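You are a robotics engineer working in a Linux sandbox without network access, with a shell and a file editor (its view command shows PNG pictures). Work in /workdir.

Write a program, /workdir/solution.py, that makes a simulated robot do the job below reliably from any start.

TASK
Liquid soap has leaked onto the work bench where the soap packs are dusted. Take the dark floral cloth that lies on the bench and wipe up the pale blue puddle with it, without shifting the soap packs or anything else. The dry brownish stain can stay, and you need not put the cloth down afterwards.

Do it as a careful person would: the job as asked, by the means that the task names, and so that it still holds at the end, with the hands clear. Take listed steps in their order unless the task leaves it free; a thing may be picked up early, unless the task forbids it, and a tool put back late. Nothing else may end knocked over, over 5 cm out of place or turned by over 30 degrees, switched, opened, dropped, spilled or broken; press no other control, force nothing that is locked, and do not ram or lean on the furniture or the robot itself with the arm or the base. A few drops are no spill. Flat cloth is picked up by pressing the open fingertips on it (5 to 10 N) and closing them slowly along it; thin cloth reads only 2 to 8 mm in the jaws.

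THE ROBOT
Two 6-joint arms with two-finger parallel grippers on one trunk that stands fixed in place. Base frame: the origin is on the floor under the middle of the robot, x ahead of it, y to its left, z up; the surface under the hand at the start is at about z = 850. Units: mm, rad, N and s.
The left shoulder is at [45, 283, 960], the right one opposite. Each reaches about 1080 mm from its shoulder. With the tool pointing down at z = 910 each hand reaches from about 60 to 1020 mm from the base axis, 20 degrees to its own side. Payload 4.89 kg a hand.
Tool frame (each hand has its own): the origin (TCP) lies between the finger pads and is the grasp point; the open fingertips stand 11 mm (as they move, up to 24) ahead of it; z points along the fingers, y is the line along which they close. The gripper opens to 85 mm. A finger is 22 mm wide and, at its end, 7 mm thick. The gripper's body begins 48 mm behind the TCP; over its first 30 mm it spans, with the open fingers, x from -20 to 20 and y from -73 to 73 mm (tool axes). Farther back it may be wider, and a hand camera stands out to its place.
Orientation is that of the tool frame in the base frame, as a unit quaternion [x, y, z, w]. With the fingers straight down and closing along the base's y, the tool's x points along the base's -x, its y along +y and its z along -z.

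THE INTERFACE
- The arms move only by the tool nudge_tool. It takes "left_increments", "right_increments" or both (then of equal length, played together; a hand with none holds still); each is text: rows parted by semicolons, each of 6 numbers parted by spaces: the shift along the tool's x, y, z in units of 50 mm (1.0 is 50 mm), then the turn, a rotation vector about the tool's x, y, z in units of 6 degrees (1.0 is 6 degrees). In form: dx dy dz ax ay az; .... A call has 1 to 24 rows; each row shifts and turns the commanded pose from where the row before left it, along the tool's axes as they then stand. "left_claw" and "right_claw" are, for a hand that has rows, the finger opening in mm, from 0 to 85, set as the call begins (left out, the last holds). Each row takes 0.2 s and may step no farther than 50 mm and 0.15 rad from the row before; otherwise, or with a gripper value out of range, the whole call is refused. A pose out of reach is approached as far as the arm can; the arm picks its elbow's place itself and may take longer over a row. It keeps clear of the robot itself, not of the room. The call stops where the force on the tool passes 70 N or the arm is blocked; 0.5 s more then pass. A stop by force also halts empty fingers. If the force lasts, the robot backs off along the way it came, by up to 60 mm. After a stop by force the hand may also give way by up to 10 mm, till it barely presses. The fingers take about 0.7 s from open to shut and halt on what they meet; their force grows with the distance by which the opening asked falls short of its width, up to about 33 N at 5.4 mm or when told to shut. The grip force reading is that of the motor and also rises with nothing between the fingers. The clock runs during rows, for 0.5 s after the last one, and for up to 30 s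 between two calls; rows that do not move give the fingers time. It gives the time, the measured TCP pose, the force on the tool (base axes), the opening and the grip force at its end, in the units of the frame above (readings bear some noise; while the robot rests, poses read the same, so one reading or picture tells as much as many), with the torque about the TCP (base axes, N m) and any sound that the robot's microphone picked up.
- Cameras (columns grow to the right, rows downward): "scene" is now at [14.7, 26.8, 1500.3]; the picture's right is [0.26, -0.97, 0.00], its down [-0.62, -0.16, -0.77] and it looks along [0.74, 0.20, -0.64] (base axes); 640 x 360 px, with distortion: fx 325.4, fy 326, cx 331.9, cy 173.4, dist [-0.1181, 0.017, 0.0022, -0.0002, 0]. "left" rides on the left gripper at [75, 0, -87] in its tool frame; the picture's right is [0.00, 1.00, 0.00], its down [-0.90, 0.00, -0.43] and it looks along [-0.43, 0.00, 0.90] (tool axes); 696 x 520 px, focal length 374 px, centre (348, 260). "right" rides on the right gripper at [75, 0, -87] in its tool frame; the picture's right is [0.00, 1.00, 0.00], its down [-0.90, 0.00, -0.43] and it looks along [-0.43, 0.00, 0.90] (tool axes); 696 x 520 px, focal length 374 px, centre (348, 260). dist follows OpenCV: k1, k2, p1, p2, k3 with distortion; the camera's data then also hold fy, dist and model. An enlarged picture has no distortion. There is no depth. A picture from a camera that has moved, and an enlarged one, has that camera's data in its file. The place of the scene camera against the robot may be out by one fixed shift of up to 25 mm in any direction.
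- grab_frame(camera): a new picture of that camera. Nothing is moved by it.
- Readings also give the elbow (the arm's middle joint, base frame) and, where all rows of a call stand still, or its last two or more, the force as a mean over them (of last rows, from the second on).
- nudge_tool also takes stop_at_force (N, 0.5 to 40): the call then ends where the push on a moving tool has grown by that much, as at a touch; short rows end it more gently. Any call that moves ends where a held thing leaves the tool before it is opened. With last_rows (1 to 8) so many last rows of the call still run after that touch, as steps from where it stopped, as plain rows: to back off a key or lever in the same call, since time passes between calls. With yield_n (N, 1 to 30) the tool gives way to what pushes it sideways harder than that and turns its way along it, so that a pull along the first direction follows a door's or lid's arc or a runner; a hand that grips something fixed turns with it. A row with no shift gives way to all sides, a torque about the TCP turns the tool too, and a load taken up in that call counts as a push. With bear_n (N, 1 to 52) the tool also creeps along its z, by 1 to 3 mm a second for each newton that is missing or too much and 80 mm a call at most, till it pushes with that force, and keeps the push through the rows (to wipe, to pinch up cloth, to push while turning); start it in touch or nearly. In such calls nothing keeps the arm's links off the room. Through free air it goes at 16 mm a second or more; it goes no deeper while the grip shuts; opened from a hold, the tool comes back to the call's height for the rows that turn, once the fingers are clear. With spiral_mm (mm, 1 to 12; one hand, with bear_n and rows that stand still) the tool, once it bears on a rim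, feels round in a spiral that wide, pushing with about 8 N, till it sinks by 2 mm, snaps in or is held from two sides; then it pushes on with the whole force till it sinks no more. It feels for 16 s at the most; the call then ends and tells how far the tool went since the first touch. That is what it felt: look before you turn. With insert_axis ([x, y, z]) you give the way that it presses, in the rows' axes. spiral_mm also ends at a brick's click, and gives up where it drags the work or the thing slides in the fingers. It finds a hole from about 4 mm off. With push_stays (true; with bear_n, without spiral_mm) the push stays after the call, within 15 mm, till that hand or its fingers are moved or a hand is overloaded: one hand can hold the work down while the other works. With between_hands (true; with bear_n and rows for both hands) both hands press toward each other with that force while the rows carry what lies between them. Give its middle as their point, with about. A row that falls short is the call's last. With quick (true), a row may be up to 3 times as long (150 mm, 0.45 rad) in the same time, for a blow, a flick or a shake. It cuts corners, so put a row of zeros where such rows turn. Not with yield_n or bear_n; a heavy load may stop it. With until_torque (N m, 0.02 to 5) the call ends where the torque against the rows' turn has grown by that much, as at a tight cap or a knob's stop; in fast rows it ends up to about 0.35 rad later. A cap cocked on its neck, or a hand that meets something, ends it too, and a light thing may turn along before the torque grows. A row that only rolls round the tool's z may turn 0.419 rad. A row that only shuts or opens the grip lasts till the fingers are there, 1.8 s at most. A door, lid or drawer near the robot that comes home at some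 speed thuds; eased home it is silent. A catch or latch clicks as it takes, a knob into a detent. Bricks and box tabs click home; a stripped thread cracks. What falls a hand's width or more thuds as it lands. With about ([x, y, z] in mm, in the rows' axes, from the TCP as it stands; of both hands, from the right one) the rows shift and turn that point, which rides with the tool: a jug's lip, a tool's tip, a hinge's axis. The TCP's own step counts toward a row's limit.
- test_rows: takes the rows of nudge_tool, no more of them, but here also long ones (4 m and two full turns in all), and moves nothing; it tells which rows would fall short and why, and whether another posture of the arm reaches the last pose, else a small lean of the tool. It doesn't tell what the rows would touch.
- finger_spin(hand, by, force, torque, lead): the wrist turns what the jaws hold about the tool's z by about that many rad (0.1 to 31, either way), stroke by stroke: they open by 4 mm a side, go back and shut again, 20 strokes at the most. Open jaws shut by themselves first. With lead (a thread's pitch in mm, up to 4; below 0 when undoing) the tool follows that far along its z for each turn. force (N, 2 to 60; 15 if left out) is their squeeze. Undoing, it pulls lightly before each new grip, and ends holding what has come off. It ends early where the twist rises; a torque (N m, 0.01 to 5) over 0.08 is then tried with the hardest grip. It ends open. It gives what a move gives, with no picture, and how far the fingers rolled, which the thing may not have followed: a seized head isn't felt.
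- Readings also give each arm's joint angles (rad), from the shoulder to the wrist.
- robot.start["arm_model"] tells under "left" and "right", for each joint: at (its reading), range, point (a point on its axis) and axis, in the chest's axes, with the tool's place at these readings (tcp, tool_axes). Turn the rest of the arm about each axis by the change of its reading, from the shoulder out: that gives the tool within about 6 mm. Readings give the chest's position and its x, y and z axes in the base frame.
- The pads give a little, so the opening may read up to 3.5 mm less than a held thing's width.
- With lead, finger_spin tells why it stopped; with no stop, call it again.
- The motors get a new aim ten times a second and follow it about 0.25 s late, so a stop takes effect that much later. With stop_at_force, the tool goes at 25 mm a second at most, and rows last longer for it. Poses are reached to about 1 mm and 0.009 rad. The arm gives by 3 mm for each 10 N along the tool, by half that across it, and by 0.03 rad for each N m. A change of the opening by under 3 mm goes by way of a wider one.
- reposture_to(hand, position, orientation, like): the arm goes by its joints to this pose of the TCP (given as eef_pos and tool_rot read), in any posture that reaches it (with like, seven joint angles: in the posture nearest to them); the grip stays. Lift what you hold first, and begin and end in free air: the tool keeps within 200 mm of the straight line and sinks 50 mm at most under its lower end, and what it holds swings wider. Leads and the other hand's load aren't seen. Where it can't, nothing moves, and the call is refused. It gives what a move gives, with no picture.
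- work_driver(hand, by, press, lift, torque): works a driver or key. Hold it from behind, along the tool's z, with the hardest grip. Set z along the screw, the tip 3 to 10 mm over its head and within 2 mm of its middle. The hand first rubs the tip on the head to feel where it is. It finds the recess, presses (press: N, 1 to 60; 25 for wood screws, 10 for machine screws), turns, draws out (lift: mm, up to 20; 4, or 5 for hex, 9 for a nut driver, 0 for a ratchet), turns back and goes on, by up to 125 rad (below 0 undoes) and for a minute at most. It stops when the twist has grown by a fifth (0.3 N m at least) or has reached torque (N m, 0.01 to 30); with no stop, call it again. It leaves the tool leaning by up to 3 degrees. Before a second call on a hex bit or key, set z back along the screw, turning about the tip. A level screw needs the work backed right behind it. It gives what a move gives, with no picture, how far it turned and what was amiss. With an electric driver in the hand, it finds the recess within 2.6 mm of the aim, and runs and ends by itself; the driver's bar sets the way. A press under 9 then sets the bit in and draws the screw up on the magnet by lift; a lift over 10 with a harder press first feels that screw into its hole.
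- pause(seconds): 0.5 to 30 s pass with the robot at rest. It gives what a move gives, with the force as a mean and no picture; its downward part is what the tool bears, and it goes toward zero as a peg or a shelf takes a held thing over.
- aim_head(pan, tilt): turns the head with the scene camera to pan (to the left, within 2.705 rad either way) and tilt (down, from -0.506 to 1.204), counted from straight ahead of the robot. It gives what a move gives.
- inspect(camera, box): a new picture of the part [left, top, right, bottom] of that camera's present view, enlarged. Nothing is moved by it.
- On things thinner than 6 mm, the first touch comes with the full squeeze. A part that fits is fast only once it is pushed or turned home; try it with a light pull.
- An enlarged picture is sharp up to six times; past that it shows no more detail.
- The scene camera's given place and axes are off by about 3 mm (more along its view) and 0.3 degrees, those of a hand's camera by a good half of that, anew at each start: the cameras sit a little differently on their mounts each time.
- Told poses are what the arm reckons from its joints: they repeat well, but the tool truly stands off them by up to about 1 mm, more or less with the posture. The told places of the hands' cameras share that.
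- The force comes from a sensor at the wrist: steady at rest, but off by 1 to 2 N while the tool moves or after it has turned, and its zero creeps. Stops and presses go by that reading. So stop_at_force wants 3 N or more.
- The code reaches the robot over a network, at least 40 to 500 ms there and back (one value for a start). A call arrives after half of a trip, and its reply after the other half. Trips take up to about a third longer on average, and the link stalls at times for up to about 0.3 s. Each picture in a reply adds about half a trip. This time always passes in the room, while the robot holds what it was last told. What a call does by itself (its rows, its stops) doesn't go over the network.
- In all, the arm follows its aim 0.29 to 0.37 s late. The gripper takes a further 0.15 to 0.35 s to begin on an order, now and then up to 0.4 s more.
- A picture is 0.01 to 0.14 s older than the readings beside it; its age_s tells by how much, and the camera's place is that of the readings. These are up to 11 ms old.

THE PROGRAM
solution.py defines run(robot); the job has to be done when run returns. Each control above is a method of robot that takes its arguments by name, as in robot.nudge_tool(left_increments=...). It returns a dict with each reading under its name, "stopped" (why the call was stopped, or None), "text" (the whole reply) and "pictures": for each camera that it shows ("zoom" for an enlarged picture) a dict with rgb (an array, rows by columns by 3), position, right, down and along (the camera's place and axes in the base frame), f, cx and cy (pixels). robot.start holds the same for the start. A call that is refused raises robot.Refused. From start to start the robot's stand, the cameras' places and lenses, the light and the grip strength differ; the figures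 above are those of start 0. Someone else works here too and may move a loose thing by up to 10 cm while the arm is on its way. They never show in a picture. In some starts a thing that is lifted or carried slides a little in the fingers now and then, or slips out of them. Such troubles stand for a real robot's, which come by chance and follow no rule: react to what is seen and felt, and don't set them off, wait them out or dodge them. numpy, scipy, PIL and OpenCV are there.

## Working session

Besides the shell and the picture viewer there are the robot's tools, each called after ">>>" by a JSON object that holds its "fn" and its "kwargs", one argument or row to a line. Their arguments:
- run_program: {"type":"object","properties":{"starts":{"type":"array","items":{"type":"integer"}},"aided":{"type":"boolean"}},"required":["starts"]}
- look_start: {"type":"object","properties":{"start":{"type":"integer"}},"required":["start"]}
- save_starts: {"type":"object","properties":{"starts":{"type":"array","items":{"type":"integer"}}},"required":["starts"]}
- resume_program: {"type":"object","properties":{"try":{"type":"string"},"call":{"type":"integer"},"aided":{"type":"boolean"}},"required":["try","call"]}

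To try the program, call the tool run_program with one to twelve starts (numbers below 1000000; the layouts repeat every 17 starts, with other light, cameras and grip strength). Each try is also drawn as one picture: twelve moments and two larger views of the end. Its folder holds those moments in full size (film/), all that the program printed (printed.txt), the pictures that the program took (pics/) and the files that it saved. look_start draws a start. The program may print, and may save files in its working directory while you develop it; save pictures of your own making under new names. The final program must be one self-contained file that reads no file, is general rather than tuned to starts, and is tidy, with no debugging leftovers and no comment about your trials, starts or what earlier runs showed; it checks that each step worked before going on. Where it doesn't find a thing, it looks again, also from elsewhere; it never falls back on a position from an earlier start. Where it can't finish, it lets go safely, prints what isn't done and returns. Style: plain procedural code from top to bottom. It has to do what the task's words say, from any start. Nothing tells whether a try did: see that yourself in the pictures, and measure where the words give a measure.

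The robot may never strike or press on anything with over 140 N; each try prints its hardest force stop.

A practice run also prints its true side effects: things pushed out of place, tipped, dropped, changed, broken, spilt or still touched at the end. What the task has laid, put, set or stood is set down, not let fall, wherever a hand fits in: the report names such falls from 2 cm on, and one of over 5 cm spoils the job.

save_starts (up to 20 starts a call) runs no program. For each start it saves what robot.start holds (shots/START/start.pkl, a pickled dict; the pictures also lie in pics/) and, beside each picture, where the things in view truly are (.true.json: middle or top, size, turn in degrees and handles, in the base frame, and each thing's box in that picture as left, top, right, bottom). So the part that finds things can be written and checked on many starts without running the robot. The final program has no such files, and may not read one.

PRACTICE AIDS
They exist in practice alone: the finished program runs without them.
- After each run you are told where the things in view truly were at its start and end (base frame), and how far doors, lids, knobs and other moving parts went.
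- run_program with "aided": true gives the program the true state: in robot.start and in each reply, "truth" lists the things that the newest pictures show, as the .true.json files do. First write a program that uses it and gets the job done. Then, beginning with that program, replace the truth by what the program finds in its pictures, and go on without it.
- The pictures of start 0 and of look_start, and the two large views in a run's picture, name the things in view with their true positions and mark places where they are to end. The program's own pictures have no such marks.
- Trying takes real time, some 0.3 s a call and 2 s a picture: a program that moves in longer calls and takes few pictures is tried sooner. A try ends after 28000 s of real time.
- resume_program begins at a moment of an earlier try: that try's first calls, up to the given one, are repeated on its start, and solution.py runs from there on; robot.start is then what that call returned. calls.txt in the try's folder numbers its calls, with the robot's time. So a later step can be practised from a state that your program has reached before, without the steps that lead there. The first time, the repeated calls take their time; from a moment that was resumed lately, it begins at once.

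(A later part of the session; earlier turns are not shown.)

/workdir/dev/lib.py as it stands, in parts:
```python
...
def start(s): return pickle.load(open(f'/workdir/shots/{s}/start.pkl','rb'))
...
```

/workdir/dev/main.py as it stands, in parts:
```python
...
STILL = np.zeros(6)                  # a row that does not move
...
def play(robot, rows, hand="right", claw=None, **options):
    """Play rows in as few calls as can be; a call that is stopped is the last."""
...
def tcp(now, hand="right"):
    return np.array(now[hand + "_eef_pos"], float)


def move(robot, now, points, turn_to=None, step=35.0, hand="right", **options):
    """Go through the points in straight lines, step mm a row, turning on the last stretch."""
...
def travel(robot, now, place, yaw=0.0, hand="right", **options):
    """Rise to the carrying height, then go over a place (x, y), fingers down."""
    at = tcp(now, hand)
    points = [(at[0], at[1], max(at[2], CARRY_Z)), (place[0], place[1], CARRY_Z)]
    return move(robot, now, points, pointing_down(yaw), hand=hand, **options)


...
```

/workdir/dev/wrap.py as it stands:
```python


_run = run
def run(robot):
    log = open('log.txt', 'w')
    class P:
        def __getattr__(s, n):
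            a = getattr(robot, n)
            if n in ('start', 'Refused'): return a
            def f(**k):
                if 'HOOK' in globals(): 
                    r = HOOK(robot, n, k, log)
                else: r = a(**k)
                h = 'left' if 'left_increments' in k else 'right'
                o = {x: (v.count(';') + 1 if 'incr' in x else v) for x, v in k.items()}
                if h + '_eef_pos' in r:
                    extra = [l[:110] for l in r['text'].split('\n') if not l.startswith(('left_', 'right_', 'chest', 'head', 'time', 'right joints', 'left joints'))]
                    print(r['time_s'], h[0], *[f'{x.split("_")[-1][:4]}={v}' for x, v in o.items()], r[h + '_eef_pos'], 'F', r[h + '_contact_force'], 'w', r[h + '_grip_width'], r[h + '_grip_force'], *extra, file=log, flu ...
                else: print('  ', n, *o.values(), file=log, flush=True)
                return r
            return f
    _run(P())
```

>>> {"fn": "run_program", "kwargs": {
  "starts": [16,17,18,19,20,21,22,23]
}}

```text
start 16: the program ran to its end; ended at 103 s after 47 calls; force stops 0; side effects: none; picture: runs/009_start16/film.png
truly, at the start (base frame, mm): spare floral cloth middle [865.0, 4.0, 854.0], its own corners [[978.0, -102.0, 855.0], [967.0, 110.0, 856.0], [767.0, 104.0, 853.0], [779.0, -109.0, 853.0]], 100% lying open; dusty rose soap pack middle [630.0, 145.0, 879.0], turned 90.0 degrees; dusty lemon soap pack middle [640.0, 30.0, 878.0], turned 90.0 degrees; sticky herbal soap pack middle [630.0, -230.0, 878.0], turned 90.0 degrees; dusty aqua soap pack middle [620.0, -100.0, 878.0], turned 90.0 degrees; wad of shrink film middle [750.0, 203.0, 855.0], its own corners [[733.0, 191.0, 850.0], [768.0, 234.0, 858.0], [777.0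, 212.0, 859.0], [725.0, 172.0, 852.0]], 24% lying open; shelf care card middle [570.0, -420.0, 850.0], turned -90.0 degrees; spray bottle middle [840.0, 200.0, 985.0], turned 160.0 degrees; spray bottle trigger middle [874.0, 187.0, 1075.0], turned to -0.0 degrees (shut 0.0, open 20.0); self-inking stamp middle [570.0, -570.0, 894.0], turned -90.0 degrees; kitchen scale tare button middle [814.0, -275.0, 869.0], slid to -0.0 (shut 0.0, open 2.0); scan key middle [750.0, -470.0, 879.0], slid to -0.0 (shut 0.0, open 2.0); stamp's sprung foot middle [570.0, -570.0, 869.0], slid to -0.0 (shut 0.0, open 12.0); plastic crate middle [810.0, 430.0, 935.0], turned -180.0 degrees; herbal soap pack middle [800.0, 430.0, 890.0], turned 180.0 degrees
truly, at the end (base frame, mm): spare floral cloth middle [420.0, -256.0, 864.0], its own corners [[457.0, -349.0, 863.0], [484.0, -268.0, 856.0], [380.0, -258.0, 854.0], [336.0, -284.0, 856.0]], 41% lying open; dusty aqua soap pack middle [620.0, -100.0, 878.0], turned 90.0 degrees; dusty lemon soap pack middle [640.0, 30.0, 878.0], turned 90.0 degrees; dusty rose soap pack middle [630.0, 145.0, 879.0], turned 90.0 degrees; sticky herbal soap pack middle [630.0, -230.0, 878.0], turned 90.0 degrees; herbal soap pack middle [800.0, 430.0, 890.0], turned 180.0 degrees; plastic crate middle [810.0, 430.0, 935.0], turned -180.0 degrees
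truly, parts that move: spray bottle trigger turns from 0 (shut) to 20 (open) degrees: -0 at the start, -0 to -0 on the way, -0 at the end; kitchen scale tare button slides from 0 (shut) to 2 (open) mm: -0 at the start, -0 to -0 on the way, -0 at the end; scan key slides from 0 (shut) to 2 (open) mm: -0 at the start, -0 to -0 on the way, -0 at the end; stamp's sprung foot slides from 0 (shut) to 12 (open) mm: -0 at the start, -0 to -0 on the way, -0 at the end
Done: the puddle is wiped up.

start 17: the program ran to its end; ended at 100 s after 47 calls; force stops 0; side effects: none; picture: runs/009_start17/film.png
truly, at the start (base frame, mm): spare floral cloth middle [915.0, -46.0, 854.0], its own corners [[1028.0, -151.0, 855.0], [1017.0, 61.0, 856.0], [817.0, 54.0, 853.0], [829.0, -159.0, 853.0]], 100% lying open; sticky herbal soap pack middle [680.0, -280.0, 878.0], turned 90.0 degrees; shelf care card middle [620.0, -470.0, 850.0], turned -90.0 degrees; dusty rose soap pack middle [680.0, 95.0, 879.0], turned 90.0 degrees; dusty aqua soap pack middle [670.0, -150.0, 878.0], turned 90.0 degrees; dusty lemon soap pack middle [690.0, -20.0, 878.0], turned 90.0 degrees; self-inking stamp middle [620.0, -620.0, 894.0], turned -90.0 degrees; wad of shrink film middle [800.0, 153.0, 855.0], its own corners [[783.0, 142.0, 850.0], [818.0, 184.0, 858.0], [827.0, 162.0, 859.0], [775.0, 122.0, 852.0]], 24% lying open; stamp's sprung foot middle [620.0, -620.0, 869.0], slid to -0.0 (shut 0.0, open 12.0); spray bottle middle [890.0, 150.0, 985.0], turned 160.0 degrees; spray bottle trigger middle [924.0, 138.0, 1075.0], turned to -0.0 degrees (shut 0.0, open 20.0); kitchen scale tare button middle [864.0, -325.0, 869.0], slid to -0.0 (shut 0.0, open 2.0);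 plastic crate middle [860.0, 380.0, 935.0], turned -180.0 degrees; herbal soap pack middle [850.0, 380.0, 890.0], turned -180.0 degrees; price checker middle [888.0, -520.0, 950.0], turned 90.0 degrees; kitchen scale middle [950.0, -270.0, 859.0], turned -90.0 degrees
truly, at the end (base frame, mm): spare floral cloth middle [466.0, -293.0, 869.0], its own corners [[496.0, -368.0, 857.0], [522.0, -304.0, 855.0], [464.0, -293.0, 853.0], [388.0, -348.0, 853.0]], 34% lying open; dusty aqua soap pack middle [670.0, -150.0, 878.0], turned 90.0 degrees; dusty lemon soap pack middle [690.0, -20.0, 878.0], turned 90.0 degrees; dusty rose soap pack middle [680.0, 95.0, 879.0], turned 90.0 degrees; sticky herbal soap pack middle [680.0, -280.0, 878.0], turned 90.0 degrees
truly, parts that move: stamp's sprung foot slides from 0 (shut) to 12 (open) mm: -0 at the start, -0 to -0 on the way, -0 at the end; spray bottle trigger turns from 0 (shut) to 20 (open) degrees: -0 at the start, -0 to -0 on the way, -0 at the end; kitchen scale tare button slides from 0 (shut) to 2 (open) mm: -0 at the start, -0 to -0 on the way, -0 at the end
Done: the puddle is wiped up.

start 18: the program ran to its end; ended at 139 s after 65 calls; force stops 0; side effects: none; picture: runs/009_start18/film.png
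truly, at the start (base frame, mm): spare floral cloth middle [865.0, 54.0, 854.0], its own corners [[978.0, -52.0, 855.0], [967.0, 160.0, 856.0], [767.0, 154.0, 853.0], [779.0, -59.0, 853.0]], 100% lying open; sticky herbal soap pack middle [630.0, -180.0, 878.0], turned 90.0 degrees; dusty aqua soap pack middle [620.0, -50.0, 878.0], turned 90.0 degrees; shelf care card middle [570.0, -370.0, 850.0], turned -90.0 degrees; dusty rose soap pack middle [630.0, 195.0, 879.0], turned 90.0 degrees; kitchen scale tare button middle [814.0, -225.0, 869.0], slid to -0.0 (shut 0.0, open 2.0); spray bottle trigger middle [874.0, 237.0, 1075.0], turned to -0.0 degrees (shut 0.0, open 20.0); scan key middle [750.0, -420.0, 879.0], slid to -0.0 (shut 0.0, open 2.0); spray bottle middle [840.0, 250.0, 985.0], turned 160.0 degrees; wad of shrink film middle [750.0, 253.0, 855.0], its own corners [[733.0, 241.0, 850.0], [768.0, 284.0, 858.0], [777.0, 262.0, 859.0], [725.0, 222.0, 852.0]], 24% lying open; plastic crate middle [810.0, 480.0, 935.0], turned -180.0 degrees; herbal soap pack middle [800.0, 480.0, 890.0], turned 180.0 degrees; self-inking stamp middle [570.0, -520.0, 894.0], turned -90.0 degrees; dusty lemon soap pack middle [640.0, 80.0, 878.0], turned 90.0 degrees; stamp's sprung foot middle [570.0, -520.0, 869.0], slid to -0.0 (shut 0.0, open 12.0); kitchen scale middle [900.0, -170.0, 859.0], turned -90.0 degrees
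truly, at the end (base frame, mm): spare floral cloth middle [425.0, -213.0, 868.0], its own corners [[397.0, -259.0, 855.0], [505.0, -215.0, 852.0], [383.0, -243.0, 853.0], [387.0, -211.0, 860.0]], 31% lying open; dusty aqua soap pack middle [620.0, -50.0, 878.0], turned 90.0 degrees; dusty lemon soap pack middle [640.0, 80.0, 878.0], turned 90.0 degrees; dusty rose soap pack middle [630.0, 195.0, 879.0], turned 90.0 degrees; sticky herbal soap pack middle [630.0, -180.0, 878.0], turned 90.0 degrees; herbal soap pack middle [800.0, 480.0, 890.0], turned 180.0 degrees; plastic crate middle [810.0, 480.0, 935.0], turned -180.0 degrees; wad of shrink film middle [750.0, 253.0, 855.0], its own corners [[733.0, 241.0, 850.0], [768.0, 284.0, 858.0], [777.0, 262.0, 859.0], [725.0, 222.0, 852.0]], 24% lying open
truly, parts that move: kitchen scale tare button slides from 0 (shut) to 2 (open) mm: -0 at the start, -0 to -0 on the way, -0 at the end; spray bottle trigger turns from 0 (shut) to 20 (open) degrees: -0 at the start, -0 to -0 on the way, -0 at the end; scan key slides from 0 (shut) to 2 (open) mm: -0 at the start, -0 to -0 on the way, -0 at the end; stamp's sprung foot slides from 0 (shut) to 12 (open) mm: -0 at the start, -0 to -0 on the way, -0 at the end
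Done: the puddle is wiped up.

start 19: the program ran to its end; ended at 130 s after 56 calls; force stops 0; side effects: none; picture: runs/009_start19/film.png
truly, at the start (base frame, mm): spare floral cloth middle [865.0, 4.0, 854.0], its own corners [[978.0, -101.0, 855.0], [967.0, 111.0, 856.0], [767.0, 104.0, 853.0], [779.0, -109.0, 853.0]], 100% lying open; sticky herbal soap pack middle [630.0, -230.0, 878.0], turned 90.0 degrees; shelf care card middle [570.0, -420.0, 850.0], turned -90.0 degrees; dusty rose soap pack middle [630.0, 145.0, 879.0], turned 90.0 degrees; self-inking stamp middle [570.0, -570.0, 894.0], turned -90.0 degrees; dusty aqua soap pack middle [620.0, -100.0, 878.0], turned 90.0 degrees; stamp's sprung foot middle [570.0, -570.0, 869.0], slid to -0.0 (shut 0.0, open 12.0); kitchen scale tare button middle [814.0, -275.0, 869.0], slid to -0.0 (shut 0.0, open 2.0); dusty lemon soap pack middle [640.0, 30.0, 878.0], turned 90.0 degrees; wad of shrink film middle [749.0, 203.0, 855.0], its own corners [[733.0, 192.0, 850.0], [768.0, 234.0, 858.0], [777.0, 212.0, 859.0], [725.0, 172.0, 852.0]], 24% lying open; price checker middle [838.0, -470.0, 950.0], turned 90.0 degrees; spray bottle middle [840.0, 200.0, 985.0], turned 160.0 degrees; spray bottle trigger middle [874.0, 188.0, 1075.0], turned to -0.0 degrees (shut 0.0, open 20.0); kitchen scale middle [900.0, -220.0, 859.0], turned -90.0 degrees; plastic crate middle [810.0, 430.0, 935.0], turned -180.0 degrees; herbal soap pack middle [800.0, 430.0, 890.0], turned -180.0 degrees
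truly, at the end (base frame, mm): spare floral cloth middle [421.0, -276.0, 870.0], its own corners [[437.0, -304.0, 861.0], [483.0, -295.0, 858.0], [394.0, -264.0, 852.0], [388.0, -357.0, 879.0]], 27% lying open; dusty aqua soap pack middle [620.0, -100.0, 878.0], turned 90.0 degrees; dusty lemon soap pack middle [640.0, 30.0, 878.0], turned 90.0 degrees; dusty rose soap pack middle [630.0, 145.0, 879.0], turned 90.0 degrees; sticky herbal soap pack middle [630.0, -230.0, 878.0], turned 90.0 degrees; herbal soap pack middle [800.0, 430.0, 890.0], turned -180.0 degrees; plastic crate middle [810.0, 430.0, 935.0], turned -180.0 degrees
truly, parts that move: stamp's sprung foot slides from 0 (shut) to 12 (open) mm: -0 at the start, -0 to -0 on the way, -0 at the end; kitchen scale tare button slides from 0 (shut) to 2 (open) mm: -0 at the start, -0 to -0 on the way, -0 at the end; spray bottle trigger turns from 0 (shut) to 20 (open) degrees: -0 at the start, -0 to -0 on the way, -0 at the end
Done: the puddle is wiped up.

start 20: the program ran to its end; ended at 104 s after 47 calls; force stops 0; side effects: none; picture: runs/009_start20/film.png
truly, at the start (base frame, mm): spare floral cloth middle [915.0, -46.0, 854.0], its own corners [[1028.0, -152.0, 855.0], [1017.0, 60.0, 856.0], [817.0, 54.0, 853.0], [829.0, -159.0, 853.0]], 100% lying open; dusty rose soap pack middle [680.0, 95.0, 879.0], turned 90.0 degrees; dusty lemon soap pack middle [690.0, -20.0, 878.0], turned 90.0 degrees; wad of shrink film middle [800.0, 153.0, 855.0], its own corners [[783.0, 141.0, 850.0], [818.0, 184.0, 858.0], [827.0, 162.0, 859.0], [775.0, 122.0, 852.0]], 24% lying open; spray bottle middle [890.0, 150.0, 985.0], turned 160.0 degrees; sticky herbal soap pack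 middle [680.0, -280.0, 878.0], turned 90.0 degrees; dusty aqua soap pack middle [670.0, -150.0, 878.0], turned 90.0 degrees; spray bottle trigger middle [924.0, 137.0, 1075.0], turned to -0.0 degrees (shut 0.0, open 20.0); shelf care card middle [620.0, -470.0, 850.0], turned -90.0 degrees; plastic crate middle [860.0, 380.0, 935.0], turned -180.0 degrees; herbal soap pack middle [850.0, 380.0, 890.0], turned 180.0 degrees
truly, at the end (base frame, mm): spare floral cloth middle [473.0, -318.0, 868.0], its own corners [[489.0, -370.0, 862.0], [534.0, -354.0, 855.0], [426.0, -314.0, 853.0], [399.0, -326.0, 857.0]], 30% lying open; dusty aqua soap pack middle [670.0, -150.0, 878.0], turned 90.0 degrees; dusty lemon soap pack middle [690.0, -20.0, 878.0], turned 90.0 degrees; dusty rose soap pack middle [680.0, 95.0, 879.0], turned 90.0 degrees; sticky herbal soap pack middle [680.0, -280.0, 878.0], turned 90.0 degrees
truly, parts that move: spray bottle trigger turns from 0 (shut) to 20 (open) degrees: -0 at the start, -0 to -0 on the way, -0 at the end; stamp's sprung foot slides from 0 (shut) to 12 (open) mm: -0 at the start, -0 to -0 on the way, -0 at the end; kitchen scale tare button slides from 0 (shut) to 2 (open) mm: -0 at the start, -0 to -0 on the way, -0 at the end; scan key slides from 0 (shut) to 2 (open) mm: -0 at the start, -0 to -0 on the way, -0 at the end
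Done: the puddle is wiped up.

start 21: the program ran to its end; ended at 144 s after 56 calls; force stops 0; side effects: none; picture: runs/009_start21/film.png
truly, at the start (base frame, mm): spare floral cloth middle [865.0, 54.0, 854.0], its own corners [[978.0, -52.0, 855.0], [967.0, 160.0, 856.0], [767.0, 154.0, 853.0], [779.0, -59.0, 853.0]], 100% lying open; dusty rose soap pack middle [630.0, 195.0, 879.0], turned 90.0 degrees; sticky herbal soap pack middle [630.0, -180.0, 878.0], turned 90.0 degrees; dusty lemon soap pack middle [640.0, 80.0, 878.0], turned 90.0 degrees; wad of shrink film middle [750.0, 253.0, 855.0], its own corners [[733.0, 241.0, 850.0], [768.0, 284.0, 858.0], [777.0, 262.0, 859.0], [725.0, 222.0, 852.0]], 24% lying open; spray bottle middle [840.0, 250.0, 985.0], turned 160.0 degrees; dusty aqua soap pack middle [620.0, -50.0, 878.0], turned 90.0 degrees; shelf care card middle [570.0, -370.0, 850.0], turned -90.0 degrees; spray bottle trigger middle [874.0, 237.0, 1075.0], turned to -0.0 degrees (shut 0.0, open 20.0); plastic crate middle [810.0, 480.0, 935.0], turned -180.0 degrees; herbal soap pack middle [800.0, 480.0, 890.0], turned 180.0 degrees; kitchen scale tare button middle [814.0, -225.0, 869.0], slid to -0.0 (shut 0.0, open 2.0); self-inking stamp middle [570.0, -520.0, 894.0], turned -90.0 degrees; scan key middle [750.0, -420.0, 879.0], slid to -0.0 (shut 0.0, open 2.0); stamp's sprung foot middle [570.0, -520.0, 869.0], slid to -0.0 (shut 0.0, open 12.0); aqua soap pack middle [900.0, 480.0, 890.0], turned -180.0 degrees
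truly, at the end (base frame, mm): spare floral cloth middle [417.0, -220.0, 868.0], its own corners [[388.0, -263.0, 854.0], [484.0, -244.0, 853.0], [381.0, -249.0, 855.0], [334.0, -223.0, 853.0]], 32% lying open; dusty aqua soap pack middle [620.0, -50.0, 878.0], turned 90.0 degrees; dusty lemon soap pack middle [640.0, 80.0, 878.0], turned 90.0 degrees; dusty rose soap pack middle [630.0, 195.0, 879.0], turned 90.0 degrees; sticky herbal soap pack middle [630.0, -180.0, 878.0], turned 90.0 degrees; herbal soap pack middle [800.0, 480.0, 890.0], turned 180.0 degrees; plastic crate middle [810.0, 480.0, 935.0], turned -180.0 degrees; wad of shrink film middle [750.0, 253.0, 855.0], its own corners [[733.0, 241.0, 850.0], [768.0, 284.0, 858.0], [777.0, 262.0, 859.0], [725.0, 222.0, 852.0]], 24% lying open
truly, parts that move: spray bottle trigger turns from 0 (shut) to 20 (open) degrees: -0 at the start, -0 to -0 on the way, -0 at the end; kitchen scale tare button slides from 0 (shut) to 2 (open) mm: -0 at the start, -0 to -0 on the way, -0 at the end; scan key slides from 0 (shut) to 2 (open) mm: -0 at the start, -0 to -0 on the way, -0 at the end; stamp's sprung foot slides from 0 (shut) to 12 (open) mm: -0 at the start, -0 to -0 on the way, -0 at the end
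Done: the puddle is wiped up.

start 22: the program ran to its end; ended at 111 s after 47 calls; force stops 0; side effects: none; picture: runs/009_start22/film.png
truly, at the start (base frame, mm): spare floral cloth middle [865.0, 4.0, 854.0], its own corners [[978.0, -102.0, 855.0], [967.0, 110.0, 856.0], [767.0, 104.0, 853.0], [779.0, -109.0, 853.0]], 100% lying open; sticky herbal soap pack middle [630.0, -230.0, 878.0], turned 90.0 degrees; dusty aqua soap pack middle [620.0, -100.0, 878.0], turned 90.0 degrees; kitchen scale tare button middle [814.0, -275.0, 869.0], slid to -0.0 (shut 0.0, open 2.0); dusty rose soap pack middle [630.0, 145.0, 879.0], turned 90.0 degrees; shelf care card middle [570.0, -420.0, 850.0], turned -90.0 degrees; wad of shrink film middle [750.0, 203.0, 855.0], its own corners [[733.0, 191.0, 850.0], [768.0, 234.0, 858.0], [777.0, 212.0, 859.0], [725.0, 172.0, 852.0]], 24% lying open; spray bottle trigger middle [874.0, 187.0, 1075.0], turned to -0.0 degrees (shut 0.0, open 20.0); spray bottle middle [840.0, 200.0, 985.0], turned 160.0 degrees; scan key middle [750.0, -470.0, 879.0], slid to -0.0 (shut 0.0, open 2.0); kitchen scale middle [900.0, -220.0, 859.0], turned -90.0 degrees; dusty lemon soap pack middle [640.0, 30.0, 878.0], turned 90.0 degrees; plastic crate middle [810.0, 430.0, 935.0], turned -180.0 degrees; herbal soap pack middle [800.0, 430.0, 890.0], turned 180.0 degrees; price checker middle [838.0, -470.0, 950.0], turned 90.0 degrees; self-inking stamp middle [570.0, -570.0, 894.0], turned -90.0 degrees
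truly, at the end (base frame, mm): spare floral cloth middle [422.0, -274.0, 871.0], its own corners [[427.0, -327.0, 860.0], [478.0, -321.0, 854.0], [371.0, -285.0, 853.0], [352.0, -283.0, 855.0]], 29% lying open; dusty aqua soap pack middle [620.0, -100.0, 878.0], turned 90.0 degrees; dusty lemon soap pack middle [640.0, 30.0, 878.0], turned 90.0 degrees; dusty rose soap pack middle [630.0, 145.0, 879.0], turned 90.0 degrees; sticky herbal soap pack middle [630.0, -230.0, 878.0], turned 90.0 degrees; herbal soap pack middle [800.0, 430.0, 890.0], turned 180.0 degrees; plastic crate middle [810.0, 430.0, 935.0], turned -180.0 degrees
truly, parts that move: kitchen scale tare button slides from 0 (shut) to 2 (open) mm: -0 at the start, -0 to -0 on the way, -0 at the end; spray bottle trigger turns from 0 (shut) to 20 (open) degrees: -0 at the start, -0 to -0 on the way, -0 at the end; scan key slides from 0 (shut) to 2 (open) mm: -0 at the start, -0 to -0 on the way, -0 at the end; stamp's sprung foot slides from 0 (shut) to 12 (open) mm: -0 at the start, -0 to -0 on the way, -0 at the end
Done: the puddle is wiped up.

start 23: the program ran to its end; ended at 118 s after 56 calls; force stops 0; side effects: none; picture: runs/009_start23/film.png
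truly, at the start (base frame, mm): spare floral cloth middle [915.0, -46.0, 854.0], its own corners [[1028.0, -152.0, 855.0], [1017.0, 60.0, 856.0], [817.0, 54.0, 853.0], [829.0, -159.0, 853.0]], 100% lying open; dusty rose soap pack middle [680.0, 95.0, 879.0], turned 90.0 degrees; dusty lemon soap pack middle [690.0, -20.0, 878.0], turned 90.0 degrees; sticky herbal soap pack middle [680.0, -280.0, 878.0], turned 90.0 degrees; dusty aqua soap pack middle [670.0, -150.0, 878.0], turned 90.0 degrees; wad of shrink film middle [800.0, 153.0, 855.0], its own corners [[783.0, 141.0, 850.0], [818.0, 184.0, 858.0], [827.0, 162.0, 859.0], [775.0, 122.0, 852.0]], 24% lying open; shelf care card middle [620.0, -470.0, 850.0], turned -90.0 degrees; spray bottle middle [890.0, 150.0, 985.0], turned 160.0 degrees; spray bottle trigger middle [924.0, 137.0, 1075.0], turned to -0.0 degrees (shut 0.0, open 20.0); herbal soap pack middle [850.0, 380.0, 890.0], turned 180.0 degrees; plastic crate middle [860.0, 380.0, 935.0], turned -180.0 degrees; self-inking stamp middle [620.0, -620.0, 894.0], turned -90.0 degrees
truly, at the end (base frame, mm): spare floral cloth middle [472.0, -300.0, 867.0], its own corners [[498.0, -373.0, 857.0], [532.0, -314.0, 857.0], [440.0, -301.0, 853.0], [400.0, -340.0, 853.0]], 36% lying open; dusty aqua soap pack middle [670.0, -150.0, 878.0], turned 90.0 degrees; dusty lemon soap pack middle [690.0, -20.0, 878.0], turned 90.0 degrees; dusty rose soap pack middle [680.0, 95.0, 879.0], turned 90.0 degrees; sticky herbal soap pack middle [680.0, -280.0, 878.0], turned 90.0 degrees
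truly, parts that move: spray bottle trigger turns from 0 (shut) to 20 (open) degrees: -0 at the start, -0 to -0 on the way, -0 at the end; stamp's sprung foot slides from 0 (shut) to 12 (open) mm: -0 at the start, -0 to -0 on the way, -0 at the end; kitchen scale tare button slides from 0 (shut) to 2 (open) mm: -0 at the start, -0 to -0 on the way, -0 at the end; scan key slides from 0 (shut) to 2 (open) mm: -0 at the start, -0 to -0 on the way, -0 at the end
Done: the puddle is wiped up.
```

```bash
cd /workdir/dev && python3 e7.py ../runs/009_start* && cut -c1-190 ../runs/009_start18/log.txt
```

```text
1.4 r pan=0.0 tilt=0.8 [614.3, -228.7, 1055.8] F [-0.4, 0.0, -0.4] w 85.3 0.1
3.5 l incr=7 [419.8, 430.3, 1085.1] F [-0.2, -0.1, -0.1] w 85.3 0.0
5.7 r incr=8 [429.7, -349.6, 1084.7] F [0.0, -0.1, -0.4] w 85.3 0.0
   grab_frame scene
9.1 r incr=12 [420.0, 8.2, 1084.3] F [-0.3, 0.6, 0.0] w 85.3 0.1
   grab_frame right
11.9 r incr=10 [418.5, -276.9, 1085.3] F [-0.4, -0.5, -0.1] w 85.3 0.0
12.8 r claw=85 incr=1 [418.5, -276.8, 1085.3] F [-0.5, -0.1, -0.6] w 85.3 0.1
   grab_frame scene
17.4 r incr=14 [779.2, -38.2, 1084.9] F [-0.2, -0.9, 0.8] w 85.3 0.1
   grab_frame right
18.5 r incr=2 [766.3, -11.7, 1083.7] F [-0.1, -1.1, 0.7] w 85.3 0.1
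   grab_frame right
21.2 r incr=4 [828.3, 33.3, 990.3] F [0.7, -0.9, 2.1] w 85.3 0.1
   grab_frame right
22.7 r incr=3 [849.9, 45.1, 898.7] F [0.4, -1.2, 1.8] w 85.3 0.1
25.1 r forc=4 incr=14 [858.7, 49.8, 866.3] F [0.1, 0.1, 1.4] w 85.3 0.1 stopped in row 9 (right hand): the force on the tool changed by as much as was asked; the commanded pose now l
26.2 r n=7 incr=2 [858.7, 50.0, 865.8] F [-0.5, -0.9, 6.0] w 85.3 1.5
32.2 r n=7 claw=0 incr=3 [856.4, 49.2, 878.7] F [0.4, 1.0, 7.3] w 5.9 10.1
35.1 r incr=11 [800.4, 15.0, 1080.6] F [-0.6, 0.0, -0.1] w 5.9 9.8
38.8 r incr=15 [417.6, -275.4, 1086.0] F [-0.8, 1.3, -2.2] w 4.9 37.7
   grab_frame right
   grab_frame scene
   inspect scene [212, 175, 422, 271]
41.0 r incr=5 [430.2, -169.8, 1085.8] F [-0.9, 0.6, -1.9] w 4.9 37.4
44.5 r incr=14 [429.7, -120.2, 915.6] F [-0.5, 0.2, -0.9] w 4.9 37.9
46.6 r forc=4 incr=17 [429.8, -119.8, 896.6] F [-1.6, 1.1, 2.6] w 4.9 37.9 stopped in row 7 (right hand): the force on the tool changed by as much as was asked; the commanded pose now l
50.8 r n=6 incr=18 [429.5, -36.2, 894.2] F [-0.5, -1.7, 5.3] w 4.9 37.4
55.1 r n=6 incr=18 [429.9, 53.9, 893.4] F [-1.1, -1.0, 5.7] w 4.9 38.3
59.3 r n=6 incr=18 [430.0, 123.7, 891.0] F [-0.3, -3.1, 5.6] w 4.9 37.7
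64.0 r n=6 incr=20 [467.3, 2.6, 890.4] F [-0.1, 3.0, 5.4] w 4.9 37.6
68.4 r n=6 incr=19 [466.9, -117.4, 890.6] F [0.3, 2.0, 6.1] w 4.9 37.2
73.5 r n=6 incr=22 [392.2, -18.1, 890.4] F [-0.4, -2.1, 5.4] w 4.9 38.4
78.3 r n=6 incr=21 [392.5, 117.9, 890.0] F [0.3, -2.7, 6.3] w 4.9 37.6
82.6 r incr=18 [417.8, -276.1, 1080.7] F [0.6, 1.0, -0.2] w 4.9 38.0
   grab_frame right
   grab_frame scene
   inspect scene [212, 175, 422, 271]
85.0 r incr=6 [358.9, -137.3, 1086.1] F [-0.6, 0.4, -1.0] w 4.9 37.9
88.4 r incr=14 [357.7, -86.7, 914.9] F [-0.4, 0.5, 0.4] w 4.9 37.7
90.8 r forc=4 incr=17 [358.9, -86.1, 890.1] F [-2.1, 0.7, 1.7] w 4.9 37.3 stopped in row 9 (right hand): the force on the tool changed by as much as was asked; the commanded pose now l
94.6 r n=6 incr=16 [358.4, -13.3, 884.3] F [-0.3, -2.8, 6.1] w 4.9 36.8
98.5 r n=6 incr=16 [358.1, 47.1, 884.1] F [-0.8, -2.1, 4.9] w 4.9 38.3
102.5 r incr=16 [419.1, -275.8, 1081.6] F [-0.3, 0.6, -1.0] w 4.9 37.9
   grab_frame right
   grab_frame scene
   inspect scene [212, 175, 422, 271]
106.4 r incr=14 [367.6, 163.8, 1084.3] F [0.4, -0.3, -1.4] w 4.9 38.0
109.7 r incr=13 [365.8, 112.9, 915.2] F [-0.3, -0.3, -0.2] w 4.9 37.8
111.9 r forc=4 incr=17 [365.8, 113.6, 893.7] F [-0.7, 1.4, 2.6] w 4.9 37.9 stopped in row 8 (right hand): the force on the tool changed by as much as was asked; the commanded pose now l
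115.6 r n=6 incr=15 [364.7, 43.4, 890.4] F [0.1, 2.8, 4.8] w 4.9 37.7
119.2 r n=6 incr=15 [364.1, -11.2, 888.5] F [-0.7, 2.4, 5.8] w 4.9 38.0
122.8 r incr=14 [418.1, -276.8, 1084.6] F [-0.4, 0.5, 0.0] w 4.9 38.1
   grab_frame right
   grab_frame scene
   inspect scene [211, 175, 422, 271]
124.6 r incr=3 [417.6, -235.4, 1084.5] F [0.0, -0.3, -0.6] w 4.9 38.0
127.8 r incr=13 [419.1, -185.6, 915.3] F [-0.3, 0.3, -0.2] w 4.9 38.0
130.1 r forc=4 incr=17 [418.4, -185.0, 895.9] F [-0.3, 0.8, 2.6] w 4.9 38.2 stopped in row 8 (right hand): the force on the tool changed by as much as was asked; the commanded pose now l
130.9 r incr=1 [418.5, -185.0, 899.5] F [0.1, -0.4, 0.9] w 4.9 37.6
132.9 r claw=70 incr=3 [418.4, -185.2, 899.7] F [-0.3, -0.2, 1.1] w 69.9 0.1
135.0 r incr=7 [417.9, -185.3, 969.6] F [-0.5, -0.3, 0.1] w 69.9 0.1
136.6 r incr=5 [418.8, -185.4, 1084.4] F [0.5, -0.8, -0.2] w 69.9 0.1
138.9 r incr=8 [389.5, 24.0, 1085.6] F [-0.1, -0.8, 1.2] w 69.9 0.0
   grab_frame right
```

View /workdir/dev/t.png

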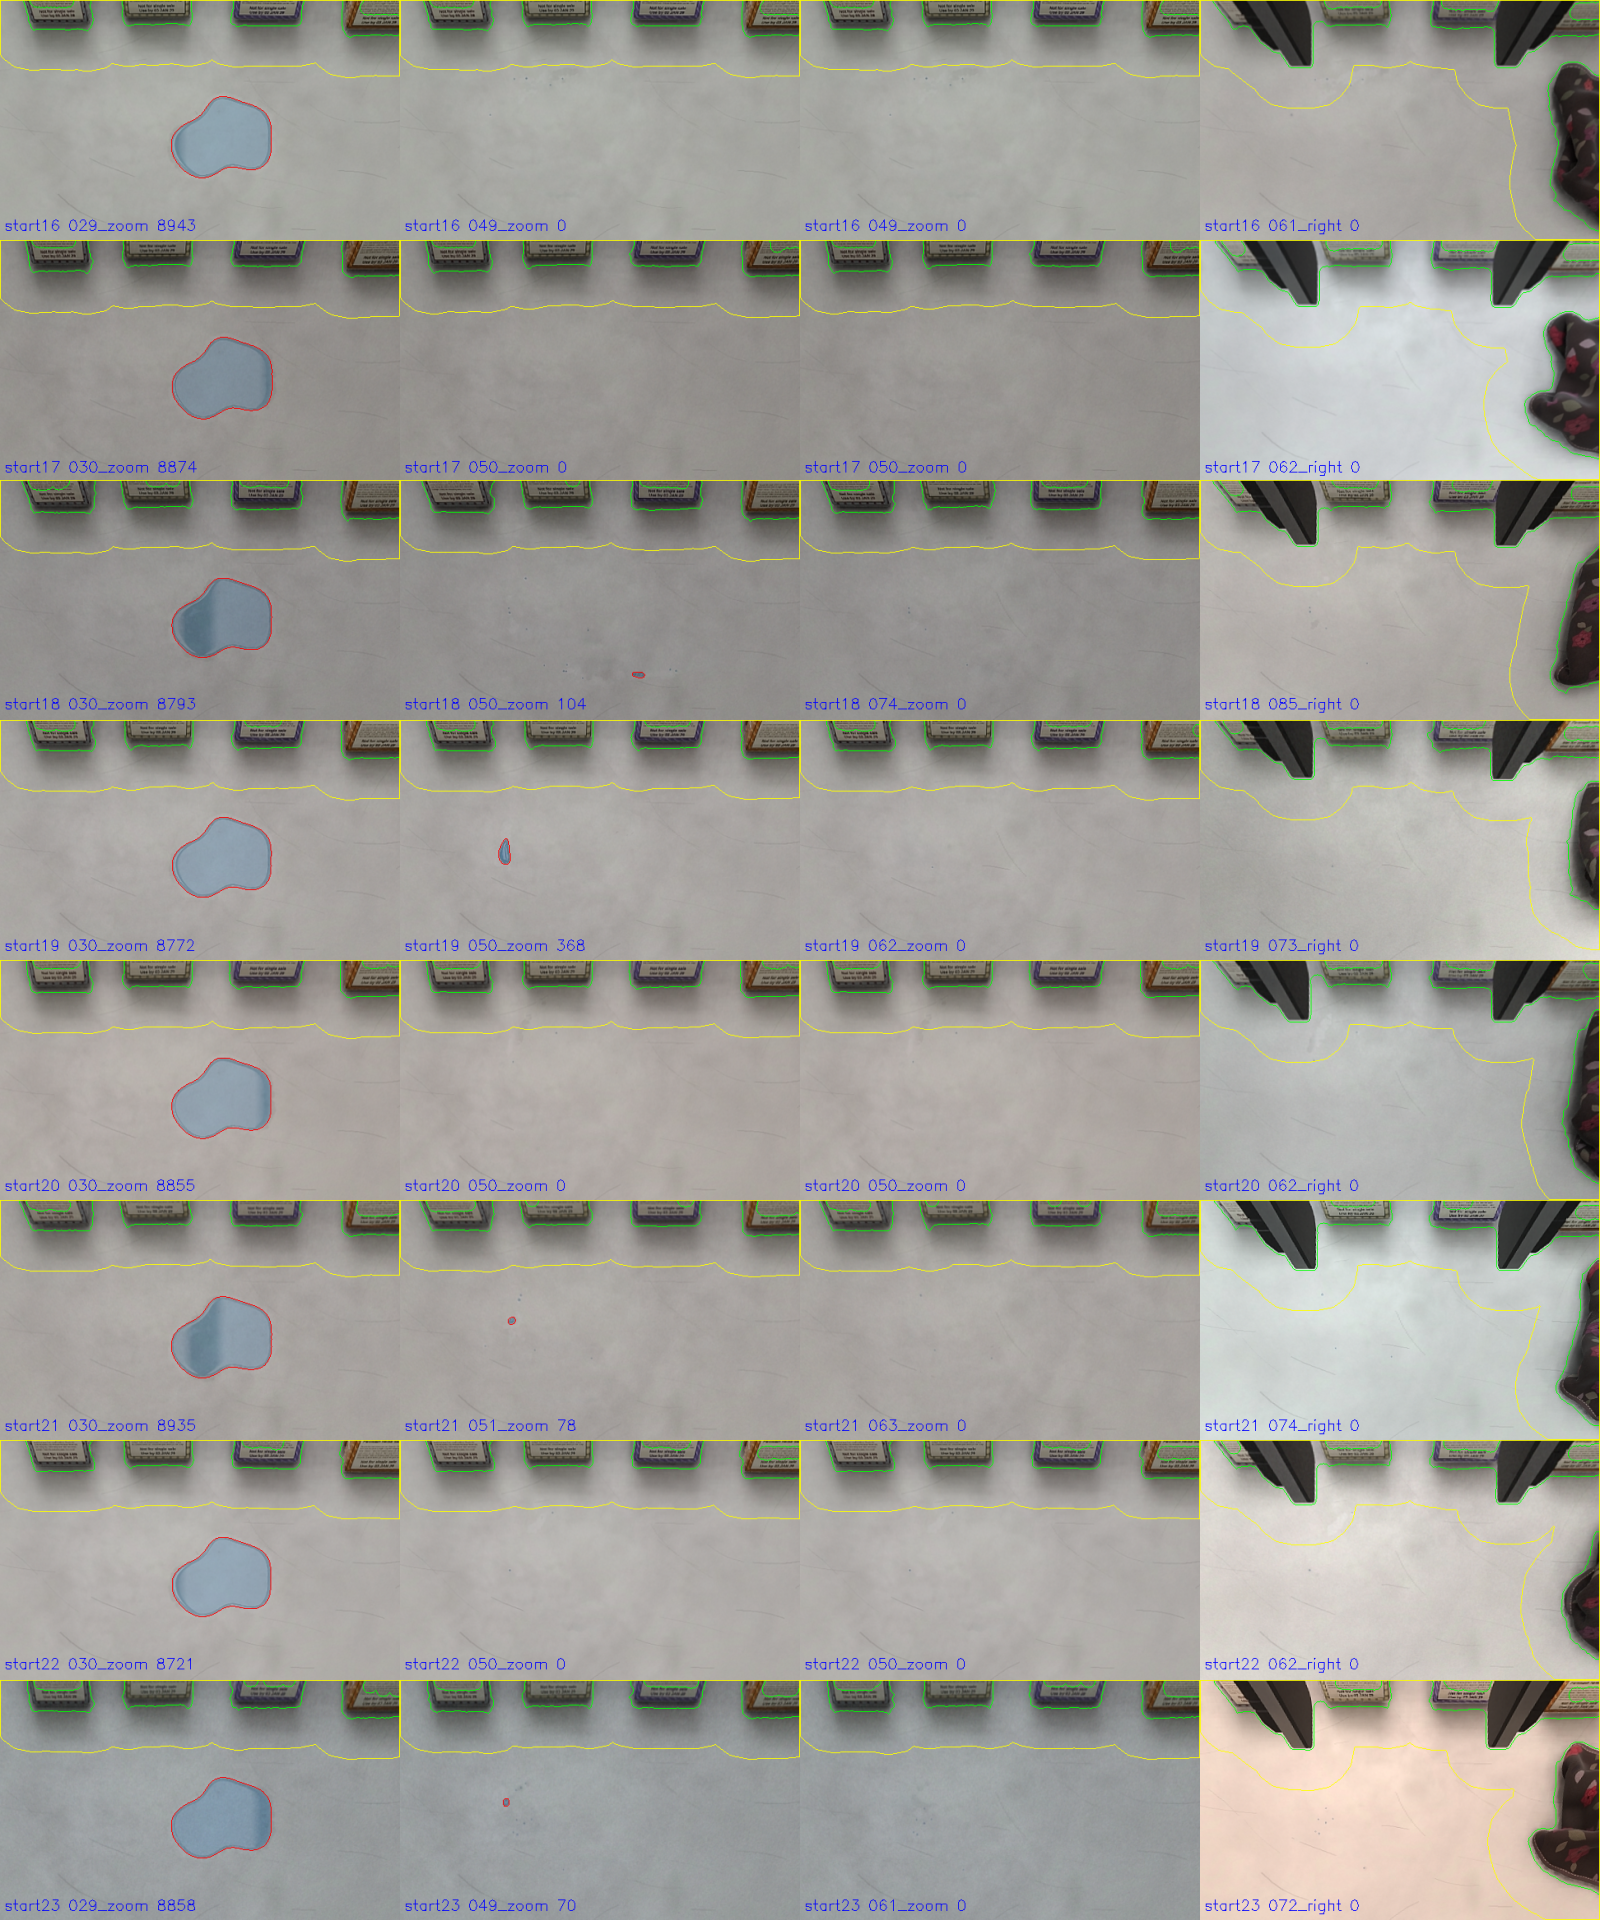

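View /workdir/runs/009_start18/film.png

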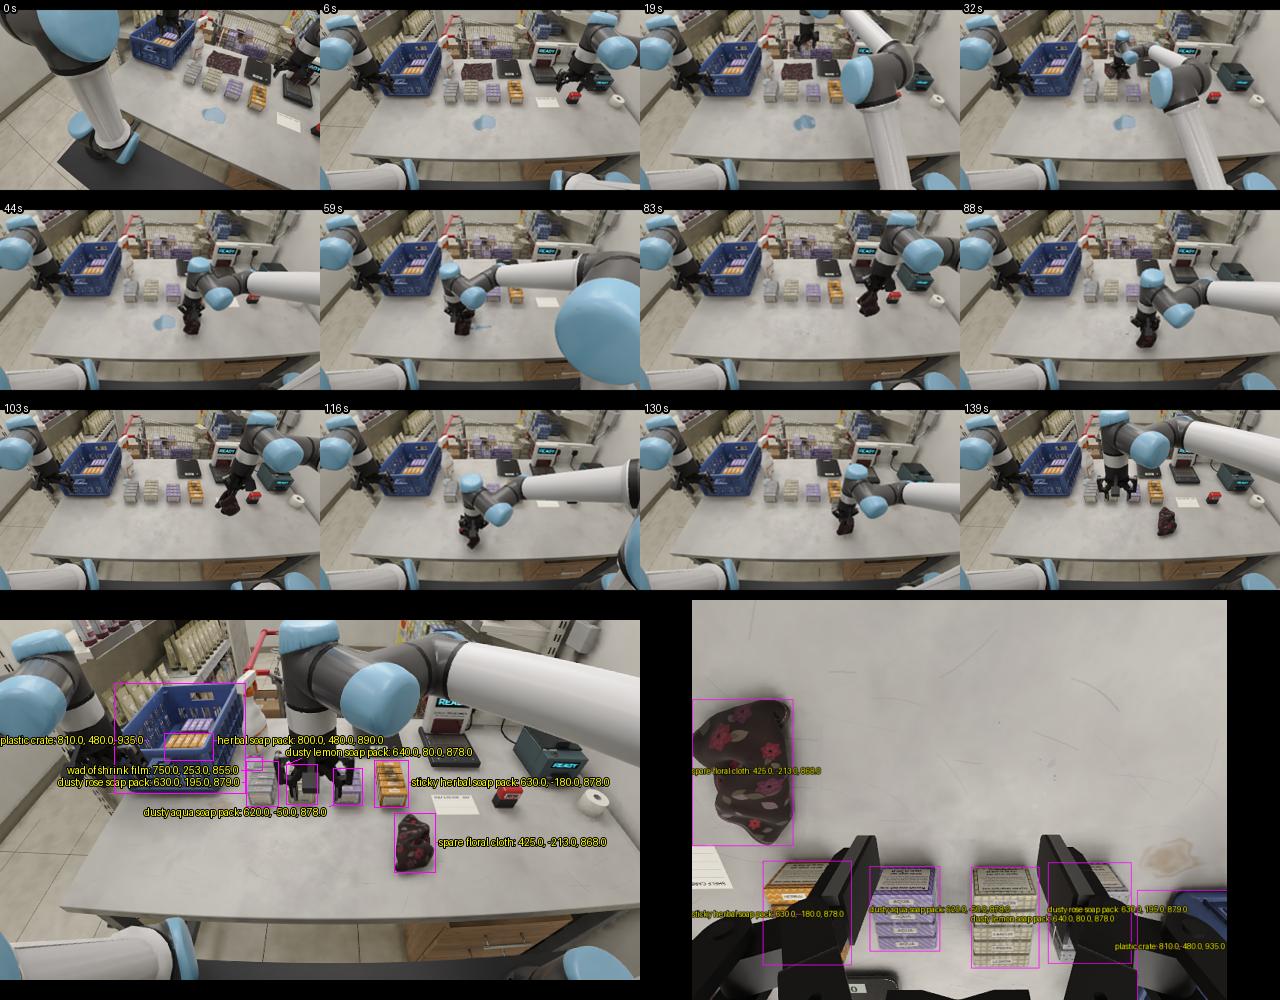

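```bash
cd /workdir/dev && cp main.py main_v2.py && cat > hook.py <<'EOF'


PLAN=[]; LAST={}; SEEN={}
def HOOK(robot,n,k,log):
    a=getattr(robot,n)
    if not SEEN:
        SEEN['c']=np.array([t for t in robot.start['truth'] if 'lemon' in t['name']][0]['centre'][:2])-[690,-20]
        SEEN['wipes']=0
        PLAN.extend(PLANS[int(round(robot.start['left_eef_pos'][0]*10))])
    last=LAST.get('r')
    held=n=='nudge_tool' and PLAN and last and 1<last['right_grip_width']<32 and 'right_claw' not in k
    def letgo():
        play(robot,[STILL]*2,claw=30); r=play(robot,[STILL]*2,claw=0); r['stopped']='dropped'; print('DROP',PLAN.pop(0),file=log); return r
    if held and PLAN[0][0]=='at' and last['right_eef_pos'][2]>1050:
        travel(robot,last,np.array(PLAN[0][1:])+SEEN['c']); r=letgo()
    elif held and PLAN[0][0]=='wipe' and SEEN['wipes']>=PLAN[0][1]:
        r=play(robot,[STILL]*2,claw=30); r=move(robot,r,[tcp(r)+(0,0,50)]); r=letgo()
    elif held and PLAN[0][0]=='after' and SEEN['wipes']>=3 and 'bear_n' not in k:
        travel(robot,last,np.array(PLAN[0][1:])+SEEN['c']); r=letgo()
    else: r=a(**k)
    if k.get('bear_n')==6: SEEN['wipes']+=1
    if 'right_eef_pos' in r: LAST['r']=r
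    if n=='grab_frame': print([(t['centre'],t['top_z']) for t in r['truth'] if 'cloth' in t['name']],file=log,end='')
    return r
_choose=choose_spot
def choose_spot(*a):
    s=_choose(*a)
    if PLAN and PLAN[0][0]=='edge': s=s+np.r_[PLAN.pop(0)[1:],0]
    return s
EOF
cat > stage.py <<'EOF'
import sys
from lib import start
plans=eval(sys.argv[1])
P={int(round(start(s)['left_eef_pos'][0]*10)):p for s,p in plans.items()}
assert len(P)==len(plans)
open('/workdir/solution.py','w').write(open('main.py').read()+f'\nPLANS={P}\n'+open('hook.py').read()+open('wrap.py').read())
EOF
python3 stage.py "{24:[('at',680,-160)],25:[('at',690,-200)],26:[('at',740,-150)],27:[('wipe',1)],28:[('at',600,-260),('after',480,-100)],29:[('edge',-75,-70)],30:[('at',480,-105)],31:[('at',700,-50)]}" && cd .. && python3 -c "import solution"
```

```text
(no output)
```

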